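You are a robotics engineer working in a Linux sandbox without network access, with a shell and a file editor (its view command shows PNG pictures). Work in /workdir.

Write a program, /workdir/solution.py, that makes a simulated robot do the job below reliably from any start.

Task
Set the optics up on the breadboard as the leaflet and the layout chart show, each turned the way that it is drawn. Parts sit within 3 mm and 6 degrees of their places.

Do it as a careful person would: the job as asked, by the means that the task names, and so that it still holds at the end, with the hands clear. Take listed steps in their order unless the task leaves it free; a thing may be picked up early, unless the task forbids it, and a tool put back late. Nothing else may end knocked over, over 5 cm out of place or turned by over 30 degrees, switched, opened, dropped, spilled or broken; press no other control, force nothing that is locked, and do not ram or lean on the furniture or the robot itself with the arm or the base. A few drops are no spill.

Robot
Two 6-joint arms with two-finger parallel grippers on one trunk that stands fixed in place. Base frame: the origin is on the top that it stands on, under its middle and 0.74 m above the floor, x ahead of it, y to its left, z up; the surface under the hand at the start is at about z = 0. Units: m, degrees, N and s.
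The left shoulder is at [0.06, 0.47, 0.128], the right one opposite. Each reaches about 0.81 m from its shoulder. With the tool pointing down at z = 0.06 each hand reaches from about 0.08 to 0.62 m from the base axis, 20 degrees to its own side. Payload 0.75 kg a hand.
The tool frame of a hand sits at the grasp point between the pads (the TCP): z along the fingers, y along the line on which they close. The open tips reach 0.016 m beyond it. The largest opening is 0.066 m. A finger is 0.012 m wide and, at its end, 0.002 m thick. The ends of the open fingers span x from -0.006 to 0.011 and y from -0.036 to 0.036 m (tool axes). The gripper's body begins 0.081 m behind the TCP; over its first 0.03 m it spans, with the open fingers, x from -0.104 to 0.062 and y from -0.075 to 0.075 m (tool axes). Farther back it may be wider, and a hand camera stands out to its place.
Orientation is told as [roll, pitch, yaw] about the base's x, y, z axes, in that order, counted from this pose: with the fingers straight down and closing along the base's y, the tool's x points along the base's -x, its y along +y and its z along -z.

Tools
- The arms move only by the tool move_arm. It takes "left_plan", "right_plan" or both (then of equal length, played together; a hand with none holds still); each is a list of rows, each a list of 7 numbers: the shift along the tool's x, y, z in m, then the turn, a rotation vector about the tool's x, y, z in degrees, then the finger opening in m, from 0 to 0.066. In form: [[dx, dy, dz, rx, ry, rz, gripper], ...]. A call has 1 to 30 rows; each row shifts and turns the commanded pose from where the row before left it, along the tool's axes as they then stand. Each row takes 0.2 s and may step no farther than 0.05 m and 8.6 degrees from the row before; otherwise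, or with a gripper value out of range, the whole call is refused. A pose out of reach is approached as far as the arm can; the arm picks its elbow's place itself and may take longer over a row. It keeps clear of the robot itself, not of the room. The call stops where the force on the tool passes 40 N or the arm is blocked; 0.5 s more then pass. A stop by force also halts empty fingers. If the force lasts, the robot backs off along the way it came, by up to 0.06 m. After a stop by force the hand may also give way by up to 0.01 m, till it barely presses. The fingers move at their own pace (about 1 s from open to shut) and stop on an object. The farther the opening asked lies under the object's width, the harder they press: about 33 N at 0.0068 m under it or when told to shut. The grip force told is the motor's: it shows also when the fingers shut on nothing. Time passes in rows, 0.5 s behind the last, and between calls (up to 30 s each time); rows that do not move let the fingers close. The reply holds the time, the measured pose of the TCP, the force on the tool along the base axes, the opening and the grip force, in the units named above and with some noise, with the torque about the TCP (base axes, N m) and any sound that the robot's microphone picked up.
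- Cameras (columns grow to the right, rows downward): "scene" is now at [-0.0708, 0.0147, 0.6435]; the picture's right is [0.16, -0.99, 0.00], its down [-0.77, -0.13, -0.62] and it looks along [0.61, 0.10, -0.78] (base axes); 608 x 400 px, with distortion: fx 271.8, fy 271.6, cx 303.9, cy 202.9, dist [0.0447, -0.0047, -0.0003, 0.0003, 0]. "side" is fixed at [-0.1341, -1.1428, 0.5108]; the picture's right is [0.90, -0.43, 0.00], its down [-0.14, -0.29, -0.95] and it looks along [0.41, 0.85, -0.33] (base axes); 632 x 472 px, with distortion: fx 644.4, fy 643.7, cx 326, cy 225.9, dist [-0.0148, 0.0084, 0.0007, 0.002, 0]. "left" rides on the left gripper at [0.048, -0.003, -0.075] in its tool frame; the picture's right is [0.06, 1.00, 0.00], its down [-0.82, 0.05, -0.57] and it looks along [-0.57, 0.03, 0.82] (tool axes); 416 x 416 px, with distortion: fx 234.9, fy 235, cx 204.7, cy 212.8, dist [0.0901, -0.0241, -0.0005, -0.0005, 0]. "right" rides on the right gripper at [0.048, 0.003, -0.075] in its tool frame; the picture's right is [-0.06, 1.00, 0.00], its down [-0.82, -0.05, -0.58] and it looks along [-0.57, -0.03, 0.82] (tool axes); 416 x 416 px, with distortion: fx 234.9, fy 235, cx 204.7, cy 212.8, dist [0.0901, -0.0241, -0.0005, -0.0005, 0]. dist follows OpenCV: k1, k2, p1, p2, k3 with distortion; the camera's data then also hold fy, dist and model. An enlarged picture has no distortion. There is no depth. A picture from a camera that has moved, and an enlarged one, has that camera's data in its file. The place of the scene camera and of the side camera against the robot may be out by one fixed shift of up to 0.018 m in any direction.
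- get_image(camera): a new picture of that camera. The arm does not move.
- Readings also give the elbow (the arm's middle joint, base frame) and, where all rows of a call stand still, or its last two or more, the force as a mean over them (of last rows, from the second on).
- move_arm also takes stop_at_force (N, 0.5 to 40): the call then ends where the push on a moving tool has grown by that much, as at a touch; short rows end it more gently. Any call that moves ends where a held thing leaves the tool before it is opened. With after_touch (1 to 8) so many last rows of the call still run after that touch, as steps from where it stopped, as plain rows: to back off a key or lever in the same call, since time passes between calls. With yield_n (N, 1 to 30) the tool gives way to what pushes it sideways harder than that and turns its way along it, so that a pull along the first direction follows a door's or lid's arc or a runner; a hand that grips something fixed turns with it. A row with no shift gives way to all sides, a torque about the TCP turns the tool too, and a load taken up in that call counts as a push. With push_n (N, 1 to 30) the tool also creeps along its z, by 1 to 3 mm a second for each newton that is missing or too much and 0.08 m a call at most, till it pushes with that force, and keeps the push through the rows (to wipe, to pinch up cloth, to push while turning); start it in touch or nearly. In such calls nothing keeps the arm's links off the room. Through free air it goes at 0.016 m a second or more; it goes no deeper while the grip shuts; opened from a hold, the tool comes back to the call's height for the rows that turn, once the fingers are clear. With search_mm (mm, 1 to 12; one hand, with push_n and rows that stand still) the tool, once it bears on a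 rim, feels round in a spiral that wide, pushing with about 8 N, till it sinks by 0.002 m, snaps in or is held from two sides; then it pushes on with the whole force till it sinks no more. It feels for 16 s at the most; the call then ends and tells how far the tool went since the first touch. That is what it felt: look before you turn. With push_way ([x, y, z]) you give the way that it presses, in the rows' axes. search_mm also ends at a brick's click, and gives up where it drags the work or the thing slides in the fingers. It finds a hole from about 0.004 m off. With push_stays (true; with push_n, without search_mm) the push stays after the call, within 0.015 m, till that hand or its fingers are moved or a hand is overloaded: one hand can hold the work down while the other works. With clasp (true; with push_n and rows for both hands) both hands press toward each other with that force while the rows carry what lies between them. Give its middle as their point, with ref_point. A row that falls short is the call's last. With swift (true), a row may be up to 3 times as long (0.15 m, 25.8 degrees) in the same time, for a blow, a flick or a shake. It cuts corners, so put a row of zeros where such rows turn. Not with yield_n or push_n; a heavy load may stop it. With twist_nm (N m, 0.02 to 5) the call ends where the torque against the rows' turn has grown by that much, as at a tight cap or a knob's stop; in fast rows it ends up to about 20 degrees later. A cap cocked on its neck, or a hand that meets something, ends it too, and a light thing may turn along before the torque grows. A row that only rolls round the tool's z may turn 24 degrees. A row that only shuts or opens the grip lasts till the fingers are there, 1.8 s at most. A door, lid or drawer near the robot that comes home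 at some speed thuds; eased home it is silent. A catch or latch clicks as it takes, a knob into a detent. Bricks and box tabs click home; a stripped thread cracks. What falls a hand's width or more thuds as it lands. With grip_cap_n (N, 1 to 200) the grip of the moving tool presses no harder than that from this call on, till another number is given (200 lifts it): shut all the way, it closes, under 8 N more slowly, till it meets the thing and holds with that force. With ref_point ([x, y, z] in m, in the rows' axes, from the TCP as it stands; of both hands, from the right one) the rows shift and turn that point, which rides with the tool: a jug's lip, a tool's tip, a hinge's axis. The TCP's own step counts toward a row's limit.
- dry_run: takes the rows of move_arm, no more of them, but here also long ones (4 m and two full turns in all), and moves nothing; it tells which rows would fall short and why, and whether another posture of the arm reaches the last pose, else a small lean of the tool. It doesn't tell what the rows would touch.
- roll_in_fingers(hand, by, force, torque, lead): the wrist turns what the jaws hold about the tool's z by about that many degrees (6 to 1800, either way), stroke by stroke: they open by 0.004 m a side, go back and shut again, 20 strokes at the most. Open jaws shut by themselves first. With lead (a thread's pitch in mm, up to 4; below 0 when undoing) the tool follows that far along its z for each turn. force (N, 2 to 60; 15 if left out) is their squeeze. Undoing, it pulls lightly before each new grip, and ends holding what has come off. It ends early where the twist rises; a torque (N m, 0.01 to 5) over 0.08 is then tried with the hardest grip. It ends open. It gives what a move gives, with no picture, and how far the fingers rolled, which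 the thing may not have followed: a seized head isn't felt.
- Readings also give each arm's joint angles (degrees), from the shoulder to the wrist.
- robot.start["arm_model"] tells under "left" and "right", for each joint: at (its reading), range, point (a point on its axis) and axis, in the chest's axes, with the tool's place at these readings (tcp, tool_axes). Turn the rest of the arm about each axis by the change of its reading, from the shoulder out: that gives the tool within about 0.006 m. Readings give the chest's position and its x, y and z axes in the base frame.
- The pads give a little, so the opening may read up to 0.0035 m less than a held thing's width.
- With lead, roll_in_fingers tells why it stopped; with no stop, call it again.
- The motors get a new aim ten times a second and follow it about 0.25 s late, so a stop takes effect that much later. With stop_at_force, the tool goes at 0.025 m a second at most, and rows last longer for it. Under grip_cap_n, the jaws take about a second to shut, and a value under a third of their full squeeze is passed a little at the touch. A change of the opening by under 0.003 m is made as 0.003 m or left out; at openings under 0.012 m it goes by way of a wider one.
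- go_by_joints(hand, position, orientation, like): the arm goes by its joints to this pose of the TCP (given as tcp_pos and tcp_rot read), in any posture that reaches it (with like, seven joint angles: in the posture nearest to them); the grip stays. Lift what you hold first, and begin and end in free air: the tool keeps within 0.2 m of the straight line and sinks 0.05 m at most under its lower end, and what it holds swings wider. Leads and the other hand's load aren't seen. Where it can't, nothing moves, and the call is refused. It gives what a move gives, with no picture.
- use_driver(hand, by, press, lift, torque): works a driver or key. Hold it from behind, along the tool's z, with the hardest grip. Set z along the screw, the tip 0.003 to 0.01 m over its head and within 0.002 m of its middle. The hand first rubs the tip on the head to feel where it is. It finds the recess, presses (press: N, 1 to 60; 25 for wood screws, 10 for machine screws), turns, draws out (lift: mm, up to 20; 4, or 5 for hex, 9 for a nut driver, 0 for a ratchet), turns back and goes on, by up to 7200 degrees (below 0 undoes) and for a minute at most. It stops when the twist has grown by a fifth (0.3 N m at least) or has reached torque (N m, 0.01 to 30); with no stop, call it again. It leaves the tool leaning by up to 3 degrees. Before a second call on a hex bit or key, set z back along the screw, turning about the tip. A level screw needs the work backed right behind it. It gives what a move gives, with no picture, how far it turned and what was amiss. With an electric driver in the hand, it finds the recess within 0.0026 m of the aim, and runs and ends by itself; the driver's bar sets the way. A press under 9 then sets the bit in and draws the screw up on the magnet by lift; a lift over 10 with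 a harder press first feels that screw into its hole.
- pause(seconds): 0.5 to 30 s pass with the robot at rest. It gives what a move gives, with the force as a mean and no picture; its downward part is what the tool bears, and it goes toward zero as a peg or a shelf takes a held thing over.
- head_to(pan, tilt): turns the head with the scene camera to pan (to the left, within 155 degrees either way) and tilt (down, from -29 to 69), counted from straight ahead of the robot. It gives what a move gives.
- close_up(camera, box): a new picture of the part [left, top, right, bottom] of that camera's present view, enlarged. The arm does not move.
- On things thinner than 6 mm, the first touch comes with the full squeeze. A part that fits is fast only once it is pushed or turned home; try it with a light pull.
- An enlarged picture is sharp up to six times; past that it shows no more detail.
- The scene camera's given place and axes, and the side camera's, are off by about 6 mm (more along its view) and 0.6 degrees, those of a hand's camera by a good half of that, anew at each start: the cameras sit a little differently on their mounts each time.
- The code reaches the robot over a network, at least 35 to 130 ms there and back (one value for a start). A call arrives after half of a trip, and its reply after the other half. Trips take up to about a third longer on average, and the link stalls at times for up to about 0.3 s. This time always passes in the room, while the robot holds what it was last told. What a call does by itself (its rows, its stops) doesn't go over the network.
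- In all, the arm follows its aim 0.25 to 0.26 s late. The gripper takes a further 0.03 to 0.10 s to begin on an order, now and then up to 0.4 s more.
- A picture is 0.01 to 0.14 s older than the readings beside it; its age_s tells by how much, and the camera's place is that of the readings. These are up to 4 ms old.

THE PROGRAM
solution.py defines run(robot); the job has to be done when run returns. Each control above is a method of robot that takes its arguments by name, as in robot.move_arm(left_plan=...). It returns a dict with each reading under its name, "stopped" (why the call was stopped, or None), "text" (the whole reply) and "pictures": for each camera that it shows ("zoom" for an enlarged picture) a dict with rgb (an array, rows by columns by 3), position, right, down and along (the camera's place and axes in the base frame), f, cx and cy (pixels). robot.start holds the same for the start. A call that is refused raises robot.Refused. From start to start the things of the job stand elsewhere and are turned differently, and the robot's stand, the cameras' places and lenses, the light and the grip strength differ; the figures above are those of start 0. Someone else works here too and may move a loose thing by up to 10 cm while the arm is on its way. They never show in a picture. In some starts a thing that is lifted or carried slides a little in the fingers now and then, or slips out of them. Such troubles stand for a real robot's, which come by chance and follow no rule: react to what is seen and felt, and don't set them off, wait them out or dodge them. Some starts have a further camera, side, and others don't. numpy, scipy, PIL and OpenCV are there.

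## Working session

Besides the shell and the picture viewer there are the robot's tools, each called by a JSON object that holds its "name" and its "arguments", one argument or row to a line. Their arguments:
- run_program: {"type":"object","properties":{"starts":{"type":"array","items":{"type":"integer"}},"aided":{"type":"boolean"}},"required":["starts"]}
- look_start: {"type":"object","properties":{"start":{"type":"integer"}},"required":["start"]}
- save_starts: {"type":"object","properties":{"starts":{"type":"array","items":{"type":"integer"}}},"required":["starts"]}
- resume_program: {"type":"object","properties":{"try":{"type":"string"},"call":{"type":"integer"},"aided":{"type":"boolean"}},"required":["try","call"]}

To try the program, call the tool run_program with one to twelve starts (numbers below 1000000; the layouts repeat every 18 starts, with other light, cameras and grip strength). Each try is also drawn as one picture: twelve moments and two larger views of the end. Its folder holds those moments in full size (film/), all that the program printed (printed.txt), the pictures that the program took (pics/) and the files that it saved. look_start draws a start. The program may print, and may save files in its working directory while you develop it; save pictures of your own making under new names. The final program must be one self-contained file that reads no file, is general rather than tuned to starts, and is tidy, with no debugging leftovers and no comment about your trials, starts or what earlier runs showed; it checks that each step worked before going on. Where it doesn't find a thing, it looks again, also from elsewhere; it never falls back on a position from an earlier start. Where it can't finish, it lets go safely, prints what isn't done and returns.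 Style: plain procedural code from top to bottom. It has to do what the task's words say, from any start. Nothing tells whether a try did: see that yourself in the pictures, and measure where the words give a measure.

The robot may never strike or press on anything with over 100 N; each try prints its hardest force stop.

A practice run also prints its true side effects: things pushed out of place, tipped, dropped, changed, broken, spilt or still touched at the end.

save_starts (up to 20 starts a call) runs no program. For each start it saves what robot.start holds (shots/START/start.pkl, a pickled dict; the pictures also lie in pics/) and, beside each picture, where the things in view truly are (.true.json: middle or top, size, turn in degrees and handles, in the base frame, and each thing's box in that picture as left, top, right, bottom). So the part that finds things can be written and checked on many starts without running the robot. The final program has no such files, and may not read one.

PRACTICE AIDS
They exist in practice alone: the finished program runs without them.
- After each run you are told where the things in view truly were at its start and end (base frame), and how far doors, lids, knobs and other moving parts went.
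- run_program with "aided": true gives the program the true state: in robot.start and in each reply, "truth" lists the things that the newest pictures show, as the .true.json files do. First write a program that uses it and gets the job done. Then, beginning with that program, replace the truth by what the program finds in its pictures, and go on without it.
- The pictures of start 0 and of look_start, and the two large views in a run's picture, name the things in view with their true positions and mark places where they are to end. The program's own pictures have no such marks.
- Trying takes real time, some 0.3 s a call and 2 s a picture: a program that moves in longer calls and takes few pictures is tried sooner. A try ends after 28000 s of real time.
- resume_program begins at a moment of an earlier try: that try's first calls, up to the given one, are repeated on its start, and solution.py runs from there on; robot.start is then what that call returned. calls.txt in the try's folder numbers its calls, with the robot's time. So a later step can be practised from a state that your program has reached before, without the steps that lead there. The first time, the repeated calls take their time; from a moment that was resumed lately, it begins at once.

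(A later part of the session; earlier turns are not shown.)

```bash
cd /workdir; cat src/e_vision.py src/f_calibrate.py
```

```text
from d_arm import *


# --------------------------------------------------------------------------------------------------- views

def view_of(picture):
    axes = Rotation.from_matrix(np.stack([picture['right'], picture['down'], picture['along']], 1)).as_matrix()
    return dict(rgb=picture['rgb'], T=pose(axes, picture['position']), k=picture.get('dist', (0, 0))[:2],
                f=np.array([picture['f'], picture.get('fy', picture['f'])]),
                c=np.array([picture['cx'], picture['cy']]), screens=[])


def eye_of(view):
    return view['T'][:3, 3]


def pixels(view, points):
    """Where points in the camera's frame show in the picture."""
    xy = points[..., :2] / np.maximum(points[..., 2:], 0.001)
    if view['k'][0]:
        r2 = np.minimum((xy * xy).sum(-1, keepdims=True), 2.5)
        xy = xy * (1 + view['k'][0] * r2 + view['k'][1] * r2 * r2)
    return xy * view['f'] + view['c']


def project(view, points):
    return pixels(view, carry(inverse(view['T']), points))


def inside(view, uv, margin=2):
    rows, columns = view['rgb'].shape[:2]
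    return ((uv > margin) & (uv < (columns - 1 - margin, rows - 1 - margin))).all(-1)


def sample(image, uv):
    uv = uv.astype('f4')
    return cv2.remap(image, uv[..., 0], uv[..., 1], cv2.INTER_LINEAR, borderMode=cv2.BORDER_REPLICATE)


def pixels_per_metre(view, point):
    return view['f'][0] / max(0.01, carry(inverse(view['T']), point)[2])


def take_picture(rig, camera, window=None):
    robot = rig['robot']
    reply = robot.get_image(camera=camera) if window is None else robot.close_up(camera=camera, box=window)
    return dict(view_of(next(iter(reply['pictures'].values()))), camera=camera)


def window_round(lens, point, radius):
    """The part of a camera's picture that shows a ball of this radius round the point."""
    rows, columns = lens['rgb'].shape[:2]
    half = np.clip(radius * pixels_per_metre(lens, point), rows / 12, rows / 2) * np.array([columns / rows, 1])
    middle = np.clip(project(lens, point), half, (columns, rows) - half)
    return [*(middle - half).tolist(), *(middle + half).tolist()]


def scene_view(rig, point=None, radius=0.0):
    """A picture from the scene camera, enlarged round the point if one is given."""
    view = take_picture(rig, 'scene', None if point is None else window_round(rig['lens'], point, radius))
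    return dict(view, T=rig['scene fix'] @ view['T'])


def fingers_at(tool, width):
    return [body(hand + ' finger', tool @ shift(y=side * width / 2)) for hand, side in HANDS.items()]


def posed(arm, view):
    """A hand camera's view with the pose that the arm's calibration gives it."""
    tool = tool_at(arm, view['q'])
    view.update(tool=tool, T=tool @ arm['mount'], screens=fingers_at(tool, view['width']))
    return view


def hand_view(rig, arm, point=None, radius=0.0):
    """A picture from a hand camera, enlarged round the point if one is given."""
    lens = dict(arm['lens'], T=tool_at(arm, arm['q']) @ arm['mount'])
    view = take_picture(rig, arm['hand'], None if point is None else window_round(lens, point, radius))
    arm['q'] = backward(inverse(shoulder(arm['hand'])) @ view['T'] @ inverse(arm['given mount']))
    return posed(arm, dict(view, q=arm['q'], width=arm['width']))


def redraw(views, axes, f, corner, size):
    """The views, which share one eye, as a single undistorted picture with other axes, focal length and bounds."""
    new = dict(T=pose(axes, eye_of(views[0])), f=np.array([f, f]), c=-np.asarray(corner, float), k=(0, 0),
               screens=views[0]['screens'], camera=views[0]['camera'], rgb=np.zeros((size[1], size[0], 3), 'u1'))
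    u, v = np.meshgrid(np.arange(size[0], dtype='f4'), np.arange(size[1], dtype='f4'))
    rays = np.stack([(u + corner[0]) / f, (v + corner[1]) / f, 1 + 0 * u], -1).astype('f4')
    depth = np.zeros(u.shape, 'f4')
    for view in views:
        rows, columns = view['rgb'].shape[:2]
        turned = (axes.T @ view['T'][:3, :3]).astype('f4')
        shown = inside(view, pixels(view, rays[::16, ::16] @ turned), -60)
        if not shown.any():
            continue
        area = tuple(slice(max(0, 16 * k.min() - 16), 16 * k.max() + 17) for k in np.nonzero(shown))
        uv = pixels(view, rays[area] @ turned)
        inward = np.minimum(uv, (columns - 1, rows - 1) - uv).min(-1)
        blur = 0.4 * view['f'][0] / f
        source = cv2.GaussianBlur(view['rgb'], (0, 0), blur) if blur > 0.6 else view['rgb']
        better = inward > depth[area]
        new['rgb'][area][better], depth[area][better] = sample(source, uv)[better], inward[better]
    return dict(new, covered=depth > 0)


def from_above(views, low, high, scale):
    """The views redrawn as a map of the table between two corners, with so many pixels to the metre."""
    eye = eye_of(views[0])
    corner, size = (eye[:2] - high)[::-1] * scale, ((np.array(high) - low)[::-1] * scale).astype(int)
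    return redraw(views, np.array([[0, -1, 0], [-1, 0, 0], [0, 0, -1.0]]), scale * eye[2], corner, size)


def cut_out(view, point, radius, scale):
    """The surroundings of a point in a view, redrawn with so many pixels to the metre."""
    way, half = point - eye_of(view), int(radius * scale)
    return redraw([view], heading(way)[:3, :3], scale * length(way), (-half, -half), (2 * half, 2 * half))


# --------------------------------------------------------------------------------- fitting models to edges

def facing_edges(model, eye):
    """The edge points that make an outline or a crease toward an eye in the model's frame."""
    edges = model['edges']
    rays = unit(eye - edges['at'])
    left, right = (edges['left'] * rays).sum(1), (edges['right'] * rays).sum(1)
    return np.flatnonzero((left * right < 0) | (edges['sharp'] & (left > 0.1) & (right > 0.1)))


def in_sight(view, points, things):
    """Which points the view shows, with the things and the robot's fingers in the way."""
    seen, eye = inside(view, project(view, points)), eye_of(view)
    rays = unit(points - eye)
    for thing in [*view['screens'], *things]:
        toward = middle_of(thing) - eye
        k = np.flatnonzero(seen & (toward @ toward - (rays @ toward) ** 2 < thing['model']['radius'] ** 2))
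        if len(k):
            back = inverse(thing['T'])
            seen[k] = ~shadowed(thing['model'], carry(back, points[k]), carry(back, eye))
    return seen


def visible_edges(thing, view, others):
    edges = thing['model']['edges']
    k = facing_edges(thing['model'], carry(inverse(thing['T']), eye_of(view)))
    return k[in_sight(view, carry(thing['T'], edges['at'][k] + edges['lift'][k]), [thing, *others])]


def edge_normals(view, points, ways):
    """Pixels and normals, in the picture, of edges that are given in the camera's frame."""
    uv = pixels(view, points)
    along = unit(pixels(view, points + ways * 1e-4) - uv)
    return uv, along[..., ::-1] * (-1, 1)


def slopes(view):
    """The picture's gradients, on a scale that treats dark and bright things more alike."""
    if 'slopes' not in view:
        soft = cv2.GaussianBlur(np.sqrt(view['rgb'].astype('f4') + 8) * 16, (0, 0), 0.8)
        view['slopes'] = cv2.Sobel(soft, -1, 1, 0, scale=1 / 8), cv2.Sobel(soft, -1, 0, 1, scale=1 / 8)
    return view['slopes']


def edge_strength(gx, gy, nx, ny):
    """The gradient across an edge with this normal, and how surely it is such an edge."""
    across = np.sqrt(((gx * nx + gy * ny) ** 2).mean(-1))
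    surplus = (across - np.sqrt(((gy * nx - gx * ny) ** 2).mean(-1))).clip(0)
    return across, surplus ** 2 / (surplus ** 2 + 2.5 ** 2)


def find_edges(view, uv, normal, reach):
    """How far along each normal the picture has its likeliest edge, and how sure that is."""
    offsets = np.arange(-np.ceil(reach) - 1, np.ceil(reach) + 1.1)
    line = uv[:, None] + offsets[:, None] * normal[:, None]
    gx, gy = [sample(slope, line) for slope in slopes(view)]
    across, sure = edge_strength(gx, gy, normal[:, :1, None], normal[:, 1:, None])
    middle = across[:, 1:-1]
    sure = sure[:, 1:-1] * ((middle >= across[:, :-2]) & (middle > across[:, 2:]))
    best = (sure * np.sqrt(middle) * np.exp(-(offsets[1:-1] / reach) ** 2)).argmax(1)
    rows = np.arange(len(uv))
    a, b, c = across[rows, best], across[rows, best + 1], across[rows, best + 2]
    return offsets[best + 1] + (0.5 * (a - c) / np.minimum(a + c - 2 * b, -1e-6)).clip(-0.5, 0.5), sure[rows, best]


def edge_terms(thing, k, view, reach):
    """For the edge points k: how a small motion of the thing moves them, how far they miss, and their weights."""
    edges, M = thing['model']['edges'], inverse(view['T']) @ thing['T']
    points = carry(M, edges['at'][k])
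    uv, normal = edge_normals(view, points, edges['way'][k] @ M[:3, :3].T)
    miss, sure = find_edges(view, uv, normal, reach)
    pull = np.stack([((pixels(view, points + M[:3, i] * 1e-5) - uv) * normal).sum(1) * 1e5 for i in range(3)], 1)
    return np.c_[pull, np.cross(edges['at'][k], pull)], miss, sure, edges['weight'][k] / 3


def fit(thing, views, others, reaches, prior=None):
    """Moves a thing till its edges lie on those in the views, searching so many pixels in each round.

    The prior is a pose and the inverse covariance of a small motion from it. The result tells what share of the
    visible edges was found, and how firmly they fix the pose.
    """
    thing = dict(thing, share=0.0, firmness=np.zeros((6, 6)))
    anchor, stiffness = prior or (thing['T'], np.diag([1e3] * 3 + [1.0] * 3))
    for count, reach in enumerate(reaches):
        if count % 3 == 0:
            shown = [(visible_edges(thing, view, others), view) for view in views]
        terms = [edge_terms(thing, k, view, reach) for k, view in shown if len(k) > 4]
        if not terms:
            break
        J, miss, sure, weight = map(np.concatenate, zip(*terms))
        step, home = np.zeros(6), stiffness @ gap(thing['T'], anchor)
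        for _ in range(4):
            trust = sure * weight / (1 + ((miss - J @ step) / max(reach / 2, 0.7)) ** 2) ** 2
            firmness = (J.T * trust) @ J
            step = np.linalg.solve(firmness + stiffness, J.T @ (trust * miss) + home)
        found = sure * (np.abs(miss - J @ step) < 1)
        thing.update(T=thing['T'] @ nudge(step), share=np.average(found, weights=weight), firmness=firmness)
    return thing
from e_vision import *


# --------------------------------------------------------------- finding the board and calibrating the arms

# Likely sizes of an arm's errors: joint offsets, the camera's mount, the base's place, and flex under load.
ERROR_SIZES = np.r_[np.radians([0.7, 0.7, 0.7, 3, 3, 3]), [0.004] * 3, np.radians([0.4] * 3), 0.015, 0.015, 0.001,
                    np.radians([0.15, 0.15, 1]), np.radians([0.01, 0.1, 0.2, 0.3, 0.4, 0.01])]
# Poses of the left hand from which it looks at the board: place, turn and lean. The right hand's are mirrored.
BOARD_LOOKS = [(-0.1, 0.13, 0.22, -50, 0), (-0.03, 0.2, 0.19, -140, 15), (0, 0.1, 0.2, 170, 25),
               (-0.08, 0.02, 0.19, -100, -15), (-0.06, 0.12, 0.2, 0, 30), (0, 0.05, 0.2, 60, 10),
               (-0.06, 0.25, 0.2, -20, -5), (-0.14, 0.05, 0.19, 10, 0)]


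def new_rig(robot):
    """All that the program knows about the robot and the room."""
    start = robot.start
    rig = {'robot': robot, 'arms': {}, 'parts': [], 'fixtures': [], 'scene fix': np.eye(4), 'white': {},
           'tries': Counter()}
    for hand in HANDS:
        lens = view_of(start['pictures'][hand])
        axes = Rotation.from_matrix(np.transpose(start['arm_model'][hand]['tool_axes'])).as_matrix()
        mount = inverse(pose(axes, start[hand + '_tcp_pos'])) @ lens['T']
        rig['arms'][hand] = {'hand': hand, 'lens': lens, 'given mount': mount, 'given base': shoulder(hand),
                             'opening': WIDEST, 'held': None, 'parked': True, 'attempt': None, 'failures': []}
        set_errors(rig['arms'][hand], np.zeros(len(ERROR_SIZES)))
    note(rig, start)
    return rig


def set_errors(arm, errors):
    offset, mount, base, flex = np.split(errors * ERROR_SIZES, 4)
    arm.update(errors=errors, offset=offset, mount=arm['given mount'] @ nudge(mount),
               base=arm['given base'] @ nudge(base), flex=flex)


def board_marks():
    """Points on the board's red lines, white labels and black holes."""
    marks = {'red': [], 'white': [], 'black': []}
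    for piece in model_of('bench')['pieces']:
        if piece['facing'] is not None and piece['paint'] in marks:
            size = np.ptp(piece['points'], axis=0)
            along = spread(max(0, size.max() / 2 - 0.005), 0.008)[:, None] * (size == size.max())
            marks[piece['paint']].append(piece['points'].mean(0) + along)
    return {paint: np.concatenate(points).astype('f4') for paint, points in marks.items()}


def board_likeness(view, poses, scale):
    """How well the board's marks match the picture, for each pose of the board; scale is in pixels per metre."""
    rgb = view['rgb'].astype('f4')
    grey = rgb.mean(2)
    red = ((rgb[..., 0] - rgb[..., 1:].max(2)) / (rgb[..., 0] + 20) * 3).clip(0, 1)
    light = cv2.GaussianBlur(grey, (0, 0), scale * 0.0015) / (cv2.GaussianBlur(grey, (0, 0), scale * 0.012) + 5)
    cues = dict(red=cv2.dilate(red, np.ones((3, 3))), white=(3 * light - 3).clip(-1, 1),
                black=(3 - 3 * light).clip(-0.3, 1))
    marks, scores = board_marks(), []
    for some in np.array_split((inverse(view['T']) @ poses).astype('f4'), len(poses) // 2000 + 1):
        uv = {paint: pixels(view, carry(some, points)) for paint, points in marks.items()}
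        scores.append(sum((sample(cues[paint], uv[paint]) * inside(view, uv[paint])).sum(1) for paint in marks))
    return np.concatenate(scores)


def find_board(rig):
    """Finds the board with the scene camera, and makes its frame the frame of everything."""
    rig['lens'] = view = scene_view(rig)
    x, y, facing = lattice(np.arange(0.2, 0.46, 0.005), np.arange(-0.14, 0.18, 0.005), spread(16, 2)).T
    guesses = shift(x, y) @ turn('z', facing)
    board = fit(body('bench', guesses[board_likeness(view, guesses, 400).argmax()]), [view], [], (3, 2, 2, 1.5))
    views = [scene_view(rig, carry(board['T'], np.array([0, y, 0.02])), 0.17) for y in (-0.22, 0, 0.22)]
    board = fit(board, views, [], (5, 3, 2, 2, 1.5))
    if board['share'] < 0.2:
        raise Mishap('the breadboard is not in sight')
    T = board['T']
    rig['scene fix'] = inverse(T)
    rig['lens'] = dict(view, T=inverse(T) @ view['T'])
    base = inverse(shift(*T[:2, 3]) @ turn('z', np.degrees(np.arctan2(T[1, 0], T[0, 0]))))
    rig['fixtures'] = [body('bench', np.eye(4)), body('mast', base)]
    for hand, arm in rig['arms'].items():
        arm['given base'] = base @ shoulder(hand)
        set_errors(arm, arm['errors'])
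        rig['fixtures'].append(body('arm base', arm['base'] @ shift(z=-0.128)))


def sighting(view, board):
    """The camera pose that a fit of the board gives, with weights for how well each direction is known."""
    T = inverse(board['T']) @ view['T']
    about_eye = np.eye(6)
    about_eye[:3, 3:] = np.cross(np.eye(3), T[:3, 3])
    doubt = (np.linalg.inv(board['firmness'] + np.eye(6)) * 1.5 ** 2
             + about_eye @ np.diag([0.0002] * 3 + [0.001] * 3) ** 2 @ about_eye.T)
    return view['q'], inverse(T), np.linalg.inv(np.linalg.cholesky(doubt))


def fit_arm(arm, sightings):
    """Finds the arm's errors that explain the sightings best."""
    q, seen, weights = map(np.array, zip(*sightings))

    def misses(errors):
        set_errors(arm, errors)
        miss = gap(np.eye(4), tool_at(arm, q) @ arm['mount'] @ seen)
        return np.r_[np.einsum('nij,nj->ni', weights, miss).ravel(), errors]

    set_errors(arm, least_squares(misses, arm['errors'], loss='soft_l1', f_scale=2).x)


def search_board(view, doubt):
    """Fits the board in a view whose direction may be off by so many degrees."""
    turns = lattice(spread(doubt, 0.75), spread(doubt, 0.75), spread(0.6 * doubt, 0.15 * doubt))
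    guesses = view['T'] @ pose(Rotation.from_rotvec(turns, degrees=True).as_matrix()) @ inverse(view['T'])
    scores, fits = board_likeness(view, guesses, 1200), []
    for _ in range(3):
        best = scores.argmax()
        scores[np.abs(turns - turns[best])[:, :2].max(1) < 2] = -np.inf
        fits.append(fit(body('bench', guesses[best]), [view], [], (6, 4, 3)))
    return fit(max(fits, key=lambda board: board['share']), [view], [], (2, 1.5, 1.5))


def calibrate(rig, arm):
    """Looks at the board from several sides to learn where the hand truly is. Returns the views."""
    side, views, sightings = HANDS[arm['hand']], [], []
    for x, y, z, facing, lean in BOARD_LOOKS:
        q = joints_for(arm, shift(x, side * y, z) @ turn('z', side * facing) @ DOWN @ turn('y', lean))
        if not reachable(q) or arm_room(rig, arm, q[None])[0] < 0.025:
            continue
        travel(rig, arm, q)
        note(rig, rig['robot'].pause(seconds=0.5))
        views.append(hand_view(rig, arm))
        board = search_board(views[-1], 10 if len(sightings) < 3 else 4)
        if board['share'] > 0.25:
            sightings.append(sighting(views[-1], board))
            fit_arm(arm, sightings)
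    boards = [fit(body('bench', np.eye(4)), [posed(arm, view)], [], (4, 2, 1.5)) for view in views]
    sightings = [sighting(view, board) for view, board in zip(views, boards) if board['share'] > 0.25]
    if len(sightings) < 4:
        raise Mishap(f"the {arm['hand']} hand's camera does not see the board")
    fit_arm(arm, sightings)
    return [posed(arm, view) for view in views]


def fold_arms(rig):
    for arm in rig['arms'].values():
        go_by_joints(rig, arm, backward(shift(z=0.03) @ forward(arm['q'])))
        follow(rig, arm, [parked(arm)])
    note(rig, rig['robot'].head_to(pan=0, tilt=60))


def table_views(rig):
    """Enlarged scene pictures that together cover the table."""
    lens, views = rig['lens'], []
    rows, columns = lens['rgb'].shape[:2]
    x, y, z = lattice(np.arange(-0.04, 0.68, 0.02), spread(0.66, 0.02), (0, 0.09)).T
    uv = project(lens, carry(rig['fixtures'][1]['T'], np.c_[x, y, z]))
    size = np.array([columns, rows]) / 4.6
    for corner in lattice(np.linspace(0, columns - size[0], 5),
                          np.linspace(max(0, uv[:, 1].min()), min(rows, uv[:, 1].max()) - size[1], 4)):
        if ((uv > corner) & (uv < corner + size)).all(1).sum() > 10:
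            view = take_picture(rig, 'scene', [*corner.tolist(), *(corner + size).tolist()])
            views.append(dict(view, T=rig['scene fix'] @ view['T']))
    return views


def look_at(rig, point, earlier=(), arms=None, radius=0.075):
    """Brings a hand camera over the point, from another side than the earlier views had, and takes a picture."""
    way, roll = directions(120), np.arange(0, 360, 30)
    way = way[way[:, 2] > 0.7]
    eyes = point + 0.24 * way
    novelty = np.min([length(way - unit(eye_of(view) - point)) for view in earlier] + [np.full(len(way), 0.6)], 0)
    probes = point + 0.015 * directions(14) + (0, 0, 0.005)
    things = [thing for thing in surroundings(rig) if length(middle_of(thing) - point) > 0.03]
    cameras = shift(*eyes.T) @ heading(-way)
    open_view = [in_sight(dict(rig['lens'], T=T), probes, things).mean() for T in cameras]
    cameras = stack(cameras[:, None] @ turn('z', roll) @ turn('x', -8))
    merit = np.repeat(4 * novelty + 3 * np.array(open_view) + way[:, 2], len(roll))
    choices = []
    for arm in arms or rig['arms'].values():
        q = joints_for(arm, cameras @ inverse(arm['mount']))
        room, height = arm_room(rig, arm, q)
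        effort = 0.3 * np.abs(q - arm['q']).max(1) + arm['parked']
        good = np.flatnonzero(reachable(q) & (room > 0.025) & (height > 0.115))
        choices += [(merit[i] - effort[i], arm['hand'], tuple(q[i])) for i in good]
    if not choices:
        return None
    _, hand, q = max(choices)
    park(rig, other_arm(rig, hand))
    travel(rig, rig['arms'][hand], np.array(q))
    note(rig, rig['robot'].pause(seconds=0.5))
    return hand_view(rig, rig['arms'][hand], point, radius)


def other_arm(rig, hand):
    return rig['arms']['left' if hand == 'right' else 'right']
```

```bash
cd /workdir; cat src/g_find.py src/h_survey.py
```

```text
from f_calibrate import *


# ---------------------------------------------------------------------------------------- finding the parts

# Paints against the board's white labels: hue (degrees), saturation, brightness (logarithm), each with its
# spread, and how much a match tells.
PAINTS = {
    'red': (2, 4, 0.7, 0.12, -0.6, 0.35, 1), 'orange': (22, 3.5, 0.74, 0.1, -0.3, 0.3, 1),
    'brass': (38, 3.5, 0.55, 0.1, -0.55, 0.35, 1), 'yellow': (45, 3.5, 0.69, 0.11, -0.35, 0.35, 1),
    'green': (141, 12, 0.48, 0.13, -0.9, 0.35, 1), 'blue': (226, 5, 0.66, 0.09, -0.55, 0.3, 1),
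    'purple': (267, 6, 0.5, 0.1, -0.65, 0.4, 1), 'brown': (18, 6, 0.46, 0.08, -0.95, 0.35, 1),
    'black': (0, 999, 0.15, 0.3, -2.7, 0.6, 0.5), 'white': (0, 999, 0.06, 0.08, -0.05, 0.17, 0.5),
    'grey': (0, 999, 0.06, 0.05, -0.95, 0.22, 0.5), 'steel': (0, 999, 0.1, 0.15, -0.85, 0.22, 0.25),
    'bright': (0, 999, 0.1, 0.3, -0.55, 0.35, 1.25),
}
SLANTS = 8
TEMPLATE_WAYS = directions(300)


def white_level(views):
    """The colour that a camera gives to the board's white labels."""
    points = model_of('bench')['skin']['at'][model_of('bench')['skin']['paint'] == 'white']
    colours = np.concatenate([sample(view['rgb'], project(view, points)[None])[0][inside(view, project(view, points))]
                              for view in views]).astype(float)
    return np.median(colours[colours.sum(1) >= np.percentile(colours.sum(1), 60)], axis=0)


def hues(rgb, white):
    """Hue, saturation and the logarithm of brightness."""
    hsv = cv2.cvtColor(((rgb + 4.0) / (white + 4.0)).astype('f4'), cv2.COLOR_RGB2HSV)
    return hsv[..., 0], hsv[..., 1], np.log(hsv[..., 2])


def paint_match(colours, paint):
    """From 0 to 1: how much the colours look like the paint."""
    if paint not in PAINTS:
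        return np.zeros(colours[0].shape, 'f4')
    hue, hue_spread, saturation, saturation_spread, brightness, brightness_spread, _ = PAINTS[paint]
    off = ((((colours[0] - hue + 180) % 360 - 180) / hue_spread) ** 2
           + ((colours[1] - saturation) / saturation_spread) ** 2
           + ((colours[2] - brightness) / brightness_spread) ** 2)
    return 1 / (1 + (off / 5) ** 3)


def local_mean(image, sigma):
    small = cv2.resize(image, None, fx=0.25, fy=0.25, interpolation=cv2.INTER_AREA)
    return cv2.resize(cv2.GaussianBlur(small, (0, 0), sigma / 4), image.shape[::-1])


def silhouette(view, things, paint):
    """Where the view shows the pieces of the things that have this paint."""
    mask = np.zeros(view['rgb'].shape[:2], 'u1')
    for thing in things:
        for piece in thing['model']['pieces']:
            if piece['paint'] == paint:
                corners = project(view, carry(thing['T'], piece['points'])).round().clip(-9999, 9999).astype('i4')
                cv2.fillConvexPoly(mask, cv2.convexHull(corners), 1)
    return mask


def slant_of(normals):
    return np.round(np.arctan2(normals[..., 1], normals[..., 0]) / np.pi * SLANTS).astype(int) % SLANTS


def evidence(rig, view, known):
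    """Maps of the edges of each slant, and of each paint, that the known things don't account for.

    The view has one pixel to the millimetre; the maps have half of that.
    """
    gx, gy = slopes(view)
    explained = np.zeros((SLANTS, *gx.shape[:2]), 'u1')
    for thing in known:
        k, edges, M = visible_edges(thing, view, []), thing['model']['edges'], inverse(view['T']) @ thing['T']
        uv, normal = edge_normals(view, carry(M, edges['at'][k]), edges['way'][k] @ M[:3, :3].T)
        explained[slant_of(normal), uv[:, 1].round().astype(int), uv[:, 0].round().astype(int)] = 1
    colours = hues(cv2.blur(view['rgb'], (2, 2)), rig['white'][view['camera']])
    square, paint_maps, blank = np.ones((3, 3)), [], ~view['covered']
    for paint in PAINTS:
        match = paint_match(colours, paint)
        if paint != 'steel':
            used = silhouette(view, known, paint)
            same = cv2.morphologyEx((match > 0.15).astype('u1'), cv2.MORPH_CLOSE, np.ones((5, 5))) & used
            blank |= cv2.erode(same, square) > 0
            match *= 1 - 0.8 * cv2.dilate(used, square)
        paint_maps.append(PAINTS[paint][-1] * (match - local_mean(match, 30) - 0.3 * (1 - match)))
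    edge_maps = []
    for slant, angle in enumerate(np.arange(SLANTS) * np.pi / SLANTS):
        across, sure = edge_strength(gx, gy, float(np.cos(angle)), float(np.sin(angle)))
        ridge = across > 1.04 * cv2.blur(across, (5, 5))
        used = cv2.dilate(explained[[slant - 1, slant, (slant + 1) % SLANTS]].max(0), square)
        there = cv2.GaussianBlur(cv2.dilate(sure * ridge * (1 - used) * ~blank, square), (0, 0), 0.7)
        chance = local_mean(there, 8).clip(0.15, 0.65)
        edge_maps.append(0.5 * (there * np.log(0.7 / chance) + (1 - there) * (1 - used) * np.log(0.3 / (1 - chance))))
    maps = np.stack([*edge_maps, *paint_maps, 0 * match]) * ~blank
    return dict(view, f=view['f'] / 2, c=view['c'] / 2, maps=(maps[:, ::2, ::2] * 100).astype('i1'))


@lru_cache(None)
def templates_of(kind):
    """For each direction of view: some edge points, mostly of the outline, and some painted points, with weights."""
    model, rows = model_of(kind), []
    edges, skin = model['edges'], model['skin']
    layer = np.array([SLANTS + [*PAINTS, paint].index(paint) for paint in skin['paint']])
    for way in TEMPLATE_WAYS:
        eye = model['centre'] + 0.6 * way
        k, facing = facing_edges(model, eye), skin['normal'] @ way
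        j = np.flatnonzero(facing > 0.1)
        hidden = shadowed(model, np.r_[edges['at'][k] + edges['lift'][k], skin['at'][j] + MM * way], eye)
        k, j = k[~hidden[:len(k)]], j[~hidden[len(k):]]
        across, behind = np.cross(edges['way'][k], way), eye + 1.3 * (edges['at'][k] - eye)
        covered = [shadowed(model, behind + side * 0.002 * unit(across), eye) for side in (1, -1)]
        span = np.cumsum(edges['weight'][k] * length(across) * np.where(covered[0] & covered[1], 0.3, 1))
        area = np.cumsum(skin['weight'] * facing[j])
        k = k[np.searchsorted(span, (np.arange(56) + 0.5) / 56 * span[-1])]
        j = j[np.searchsorted(area, (np.arange(28) + 0.5) / 28 * area[-1])]
        rows.append((edges['at'][k], edges['way'][k], span[-1] / 56, skin['at'][j], layer[j], area[-1] / 28))
    return [np.array(column) for column in zip(*rows)]


def scan(chart, kind, poses, reach):
    """Slides each pose level over the evidence, by up to so many cells. Returns the best scores and their poses."""
    centre, M = model_of(kind)['centre'], inverse(chart['T']) @ poses
    way = ((inverse(M)[:, :3, 3] - centre) @ TEMPLATE_WAYS.T).argmax(1)
    edge_at, edge_way, edge_weight, skin_at, layer, skin_weight = [column[way] for column in templates_of(kind)]
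    uv, normal = edge_normals(chart, carry(M, edge_at), edge_way @ np.swapaxes(M[:, :3, :3], 1, 2))
    uv = np.concatenate([uv, pixels(chart, carry(M, skin_at))], 1).round().astype(int) - reach
    layer, side, split = np.c_[slant_of(normal), layer], 2 * reach + 1, normal.shape[1]
    windows = np.lib.stride_tricks.sliding_window_view(chart['maps'], (side, side), (1, 2))
    u, v = uv[..., 0].clip(0, windows.shape[2] - 1), uv[..., 1].clip(0, windows.shape[1] - 1)
    scores, slides = np.zeros(len(poses)), np.zeros((len(poses), 2))
    for i in range(len(poses)):
        values = windows[layer[i], v[i], u[i]]
        total = (values[:split].sum(0, dtype='i2') * np.float32(edge_weight[i])
                 + values[split:].sum(0, dtype='i2') * np.float32(skin_weight[i] / 6))
        best = total.argmax()
        scores[i], slides[i] = total.flat[best] / 100, (best % side - reach, best // side - reach)
    middles = carry(poses, centre)
    rays = np.c_[(project(chart, middles) + slides - chart['c']) / chart['f'], np.ones(len(poses))]
    rays = rays @ chart['T'][:3, :3].T
    moved = eye_of(chart) + rays * ((middles - eye_of(chart)) / rays)[:, 2:]
    return scores, shift(*(moved - middles).T) @ poses


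def mismatch(kind, poses, T):
    """How far a part at each of the poses is from looking like the part at T."""
    probes = model_of(kind)['centre'] + 0.02 * np.r_[np.eye(3), -np.eye(3)]
    return np.min([length(carry(poses, probes) - carry(twin, probes)).max(-1) for twin in twins(kind, T)], axis=0)


def best_distinct(kind, scores, poses, count, apart=0.012):
    """The best-scoring poses that differ from one another."""
    scores, chosen = scores.copy(), []
    while len(chosen) < count and np.isfinite(scores).any():
        chosen.append(scores.argmax())
        scores[mismatch(kind, poses, poses[chosen[-1]]) < apart] = -np.inf
    return chosen


def grounded(kind, T, eye):
    """The part slid along the line of sight till it rests on the bench."""
    ray = unit(carry(T, model_of(kind)['centre']) - eye)
    slides = np.arange(-0.04, 0.03, 0.001)
    poses = shift(*(slides[:, None] * ray / -ray[2]).T) @ T
    points = carry(poses, outline_of(kind))
    room = np.minimum(distance(model_of('bench'), points) + MM, points[..., 2] - plate_height(points)).min(1)
    return poses[(-5 * room.clip(None, 0) - slides).argmin()]


def near(T, place=0.003, lean=4.0, facing=6.0, height=None):
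    """A prior for a fit: the thing is at T, give or take so many metres and degrees."""
    doubt = np.r_[place, place, height or place, np.radians([lean, lean, facing])]
    axes = np.kron(np.eye(2), T[:3, :3])
    return T, axes.T @ np.diag(4 / doubt ** 2) @ axes


def upright(T):
    return T[..., 2, 2] > 0.995


def refine(rig, thing, view, others, reach=0.004):
    """Fits a resting part in one view, and scores it: the length of edge found, less that of edge missed."""
    scale = pixels_per_metre(view, middle_of(thing))
    reaches = np.geomspace(max(2, reach * scale), 1.5, 6)
    prior = near(thing['T'], 0.005, 0.5, 10, 0.002) if upright(thing['T']) else near(thing['T'], 0.006, 8, 10, 0.004)
    thing = fit(thing, [view], others, reaches, prior)
    return dict(thing, score=judge(rig, thing, view, others))


def polish(rig, thing, view, others, rounds=12):
    """Fits again from nearby poses, and from the part turned about, since parallel edges can mislead a fit."""
    random, centre = np.random.default_rng(0), shift(*thing['model']['centre'])
    sizes = (0.0015, 0.0015, 0, 0, 0, 0.07) if upright(thing['T']) else (0.0015, 0.0015, 0.0015, 0.06, 0.06, 0.1)
    steps = [turn('z', 180), *(centre @ nudge(random.normal(0, sizes, (rounds, 6))) @ inverse(centre))]
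    for step in steps:
        other = refine(rig, dict(thing, T=thing['T'] @ step), view, others, 0.002)
        thing = max(thing, other, key=lambda candidate: candidate['score'])
    return thing


def judge(rig, thing, view, others):
    """How much speaks for the thing being where it is: edges found less edges missed, and likewise its paint."""
    k, skin = visible_edges(thing, view, others), thing['model']['skin']
    if len(k) < 5:
        return 0.0
    tolerance = max(1.0, 0.0005 * pixels_per_metre(view, middle_of(thing)))
    _, miss, sure, weight = edge_terms(thing, k, view, tolerance)
    ray = unit(carry(inverse(thing['T']), eye_of(view)) - thing['model']['centre'])
    seen = 3 * weight * length(np.cross(thing['model']['edges']['way'][k], ray))
    score = seen @ (sure * (np.abs(miss) < tolerance) - 0.3)
    j = np.flatnonzero(skin['normal'] @ ray > 0.2)
    j = j[in_sight(view, carry(thing['T'], skin['at'][j] + MM * ray), [thing, *others])]
    if len(j):
        colours = hues(sample(view['rgb'], project(view, carry(thing['T'], skin['at'][j]))[None]),
                       rig['white'][view['camera']])
        for paint in set(skin['paint'][j]) & set(PAINTS):
            area = skin['weight'] * (skin['normal'][j] @ ray) * (skin['paint'][j] == paint)
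            score += PAINTS[paint][-1] * area @ (paint_match(colours, paint)[0] - 0.5) / 6
    usual = thing['kind'] == 'mirror' or upright(thing['T'])
    return score if usual else 0.85 * score - 10


@lru_cache(None)
def likely_poses(kind, thorough):
    """The ways in which a part may lie about: at rest on a flat top or, if thorough, also leaning on something."""
    ways, others = resting_ways(kind), directions(90)
    if kind in POSTED:
        ways, others = ways[ways[:, 2] > -0.5], others[np.abs(others[:, 2] + 0.1) < 0.8]
    elif kind in ('vapour cell', 'filter'):
        ways = ways[(ways[:, 2] > 0.9) | (ways[:, 0] > 0.9)]
    poses = rested(kind, np.r_[ways, others] if thorough else ways, np.arange(0, 360, 12))
    return poses[best_distinct(kind, -np.arange(len(poses), dtype=float), poses, len(poses), 0.003)]


@lru_cache(None)
def vivid_paints(kind):
    paints = list(model_of(kind)['skin']['paint'])
    return [paint for paint in PAINTS if PAINTS[paint][1] < 90 and paints.count(paint) > 60]


def promising(chart, kind, point):
    """Whether there are enough unexplained edges, and enough of the part's colour, near the point."""
    u, v = project(chart, point).astype(int)
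    maps = chart['maps'][:, max(0, v - 30):v + 30, max(0, u - 30):u + 30]
    coloured = all((maps[SLANTS + [*PAINTS].index(paint)] > 15).sum() > 25 for paint in vivid_paints(kind))
    return coloured and (maps[:SLANTS] > 20).sum() > 60


def rocked(kind, T, degrees):
    """The pose turned a little every way about the part's middle; an upright part only turns about the vertical."""
    steps = spread(degrees, degrees)
    turns = lattice((0,), (0,), spread(degrees, degrees / 2)) if upright(T) else lattice(steps, steps, steps)
    middle = shift(*carry(T, model_of(kind)['centre']))
    return middle @ pose(Rotation.from_rotvec(turns, degrees=True).as_matrix()) @ inverse(middle) @ T


def known_things(rig, but=None):
    return [rig['fixtures'][0], *known_parts(rig, but)]


def fits_in(kind, poses, things):
    """Whether a part at each of the poses stays out of the things."""
    return clearances(carry(poses, model_of(kind)['middles']), 0, things)[:, :-1].min(1, initial=FAR) > -0.001


def convincing(thing):
    """Whether a fit is good enough to be taken for a part."""
    return thing['score'] + 300 * (thing['share'] - 0.3) > 85


def stands_free(thing, others):
    """Whether a fit keeps out of the other parts and the fixtures."""
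    others = [other for other in others if {other['kind'], thing['kind']} != {'shield', 'vapour cell'}
              and other['kind'] != 'bench']
    return (clearances(carry(thing['T'], outline_of(thing['kind']))[None], 0, others)[0, :-1] > -0.0035).all()


def by_score(things):
    return sorted(things, key=lambda thing: -thing['score'])


def search(rig, view, kinds, spots, reach, thorough=False):
    """The best fits of each kind of part within reach of the spots, in a view; parts that are known are left out."""
    known, eye = known_things(rig), eye_of(view)
    shadows = np.r_[spots, eye[:2] + (spots - eye[:2]) * eye[2] / (eye[2] - 0.09)]
    chart = evidence(rig, from_above([view], shadows.min(0) - 0.11, shadows.max(0) + 0.11, 1000), known)
    found = []
    for kind in kinds:
        leads = []
        for x, y in spots:
            if promising(chart, kind, np.array([x, y, 0.035])):
                poses = shift(x, y, plate_height(np.array([x, y]))) @ likely_poses(kind, thorough or kind == 'mirror')
                scores, poses = scan(chart, kind, poses, round(reach / 0.002))
                scores[~fits_in(kind, poses, surroundings(rig)[1:])] = -np.inf
                leads += [(scores[i], poses[i]) for i in best_distinct(kind, scores, poses, max(4, 30 // len(spots)))]
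        sharper = []
        for _, T in sorted(leads, key=lambda lead: -lead[0])[:120 if kind == 'mirror' else 30]:
            scores, poses = scan(chart, kind, rocked(kind, grounded(kind, T, eye), 7), 3)
            sharper.append((scores.max(), poses[scores.argmax()]))
        if sharper:
            scores, poses = map(np.array, zip(*sharper))
            fits = by_score(refine(rig, body(kind, poses[i]), view, known)
                            for i in best_distinct(kind, scores, poses, 30 if kind == 'mirror' else 10, 0.008))
            found += [polish(rig, thing, view, known) for thing in fits[:8 if kind == 'mirror' else 2]]
    return by_score(found)


def table_spots(rig):
    """Points 64 mm apart all over the free part of the table."""
    x, y = lattice(np.arange(0, 0.68, 0.064), spread(0.64, 0.064)).T
    spots = carry(rig['fixtures'][1]['T'], np.c_[x, y, 0.02 + 0 * x])
    return spots[clearances(spots[:, None], 0, rig['fixtures'][1:])[:, :-1].min(1) > -0.012, :2]


def find_easels(rig, view):
    """Adds the two stands with the leaflet and the chart, which show as bright sheets, to the fixtures."""
    lens, base = rig['lens'], rig['fixtures'][1]['T']
    bright = cv2.GaussianBlur(np.log(lens['rgb'].min(2) + 10.0), (0, 0), 1)
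    along = np.linspace(0.05, 0.95, 12)
    rim = np.r_[np.c_[0 * along, 2 * along - 1], np.c_[0 * along, 2 * along - 1],
                np.c_[along, 0 * along + 1], np.c_[along, 0 * along - 1]]
    inward = np.repeat([(0.03, 0), (0.03, 0), (0, -0.035), (0, 0.035)], len(along), axis=0)
    inner, outer = [(rim + side * inward) @ [(0.16, 0, 0.265), (0, 0.21, 0)] for side in (1, -1)]
    x, y, facing = lattice(np.arange(0.38, 0.68, 0.006), spread(0.48, 0.008), spread(16, 2)).T
    guesses, scores = base @ shift(x, y) @ turn('z', facing), []
    for some in np.array_split(guesses, 20):
        a, b = [sample(bright, project(lens, carry(some, points))) for points in (inner, outer)]
        scores.append((a - b).clip(-0.3, 0.3).sum(1) + 0.3 * a.sum(1))
    scores = np.concatenate(scores)
    for _ in range(2):
        best = scores.argmax()
        scores[np.abs(y - y[best]) < 0.36] = -np.inf
        prior = near(guesses[best], 0.01, 0.05, 3, 0.0002)
        rig['fixtures'].append(fit(body('easel', guesses[best]), [view], rig['fixtures'][:1], (12, 8, 4, 2), prior))
from g_find import *


# ------------------------------------------------------------------------------- keeping track of the parts

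def lost_kinds(rig):
    return [*dict.fromkeys(part['kind'] for part in rig['parts'] if part['T'] is None)]


def weigh(rig, thing, views):
    """Fits a part to several views at once, and gives it the mean of its scores in them."""
    known = known_things(rig)
    prior = near(thing['T'], 0.005, 0.7, 10, 0.003) if upright(thing['T']) else near(thing['T'], 0.006, 8, 10, 0.006)
    thing = fit(thing, views, known, np.geomspace(9, 1.5, 6), prior)
    score = np.mean([judge(rig, thing, view, known) for view in views])
    return dict(thing, score=score - 200 * (not stands_free(thing, known)))


def beyond_doubt(fits, views):
    """Whether the best fit is good, and clearly better than every different one."""
    best = fits[0]
    rivals = [thing['score'] for thing in fits if length(middle_of(thing) - middle_of(best)) < 0.03
              and (thing['kind'] != best['kind'] or mismatch(best['kind'], thing['T'], best['T']) > 0.012)]
    seen_enough = len(views) > 1 or (upright(best['T']) and best['kind'] != 'beam dump')
    clear = best['share'] > 0.45 or best['score'] > 130
    return seen_enough and clear and best['score'] > max([70, *np.multiply(rivals, 1.15)])


def examine(rig, lead):
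    """Takes a close look, from up to three sides, at what seems to be a part. A part found there becomes known."""
    point, views, fits = middle_of(lead), [], [lead]
    while len(views) < 3:
        view = look_at(rig, point, views)
        if view is None:
            break
        views.append(view)
        puzzled = len(views) > 1 and not convincing(fits[0])
        kinds = lost_kinds(rig) if puzzled else [fits[0]['kind']]
        fits = fits[:5] + search(rig, view, kinds, point[None, :2], 0.024, puzzled)[:6]
        fits = by_score(weigh(rig, thing, views) for thing in fits)
        if beyond_doubt(fits, views) or (len(views) > 1 and fits[0]['share'] < 0.25):
            break
        if fits[0]['share'] > 0.3:
            point = middle_of(fits[0])
    if views: TRACE('exam', views[-1], fits[0], known_things(rig), np.r_[middle_of(fits[0]), np.radians([len(views), fits[0]['T'][2, 2], lead['score']])])
    if views and convincing(fits[0]):
        part = next(part for part in rig['parts'] if part['T'] is None and part['kind'] == fits[0]['kind'])
        part.update(T=fits[0]['T'], mark=None)


def follow_leads(rig, leads, least):
    """Examines the best leads for each kind of part that is still missing."""
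    tried = []
    for lead in leads:
        kind, point = lead['kind'], middle_of(lead)
        same = [middle_of(other) for other in tried if other['kind'] == kind]
        fresh = all(length(point - other) > 0.025 for other in same + [*map(middle_of, known_parts(rig))])
        if kind in lost_kinds(rig) and fresh and lead['score'] > least and len(same) < (5 if kind == 'mirror' else 2):
            tried.append(lead)
            examine(rig, lead)


def table_map(rig):
    """The whole table as the scene camera shows it with the arms out of the way."""
    park_both(rig)
    return from_above(table_views(rig), (-0.45, -0.8), (0.5, 0.8), 1600)


def survey(rig, view):
    """Finds the parts whose places are not known: in the map of the table, and then by looking round with the hands."""
    spots = table_spots(rig)
    vivid = [kind for kind in lost_kinds(rig) if vivid_paints(kind)]
    follow_leads(rig, search(rig, view, vivid, spots, 0.032), 15)
    follow_leads(rig, search(rig, view, lost_kinds(rig), spots, 0.032), 25)
    for y, x in lattice((-0.1, 0.1, -0.32, 0.32, -0.52, 0.52), (0.1, -0.1)):
        wide = look_at(rig, np.array([x, y, 0.06]), radius=1.0) if lost_kinds(rig) else None
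        if wide is not None:
            nearby = spots[length(spots - (x, y)) < 0.17]
            follow_leads(rig, search(rig, wide, lost_kinds(rig), nearby, 0.032), 30)
    if lost_kinds(rig):
        follow_leads(rig, search(rig, view, lost_kinds(rig), spots, 0.032, True), 15)


def appearance(rig, part, views):
    """The colours of points on a part as the scene camera shows them; those out of sight are not numbers."""
    view = min(views, key=lambda view: length(project(view, middle_of(part)) - np.array(view['rgb'].shape[1::-1]) / 2))
    skin = part['model']['skin']
    ray = unit(carry(inverse(part['T']), eye_of(view)) - part['model']['centre'])
    points = carry(part['T'], skin['at'] + MM * ray)[skin['normal'] @ ray > 0.2]
    colours = np.sqrt(sample(cv2.blur(view['rgb'], (3, 3)), project(view, points)[None])[0] / rig['white']['scene'])
    colours[~in_sight(view, points, [part, *known_things(rig, part)])] = np.nan
    return colours


def review(rig):
    """Checks that every part looks as it did before, and finds again those that don't."""
    park_both(rig)
    views = [scene_view(rig, np.array([0, y, 0.03]), 0.3) for y in (-0.38, 0, 0.38)]
    doubtful = []
    for part in known_parts(rig):
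        before, part['mark'] = part['mark'], appearance(rig, part, views)
        change = [] if before is None else length(part['mark'] - before)
        if np.isfinite(change).sum() > 15 and np.nanmean(change) > 0.05: TRACE('change', part['kind'], round(np.nanmean(change), 3))
        if np.isfinite(change).sum() > 15 and np.nanmean(change) > 0.1:
            doubtful.append(part)
    for part in doubtful:
        lead, part['T'] = dict(part, score=0), None
        examine(rig, lead)
    if doubtful and lost_kinds(rig):
        raise Mishap(f'the {lost_kinds(rig)[0]} is not where it was')
```

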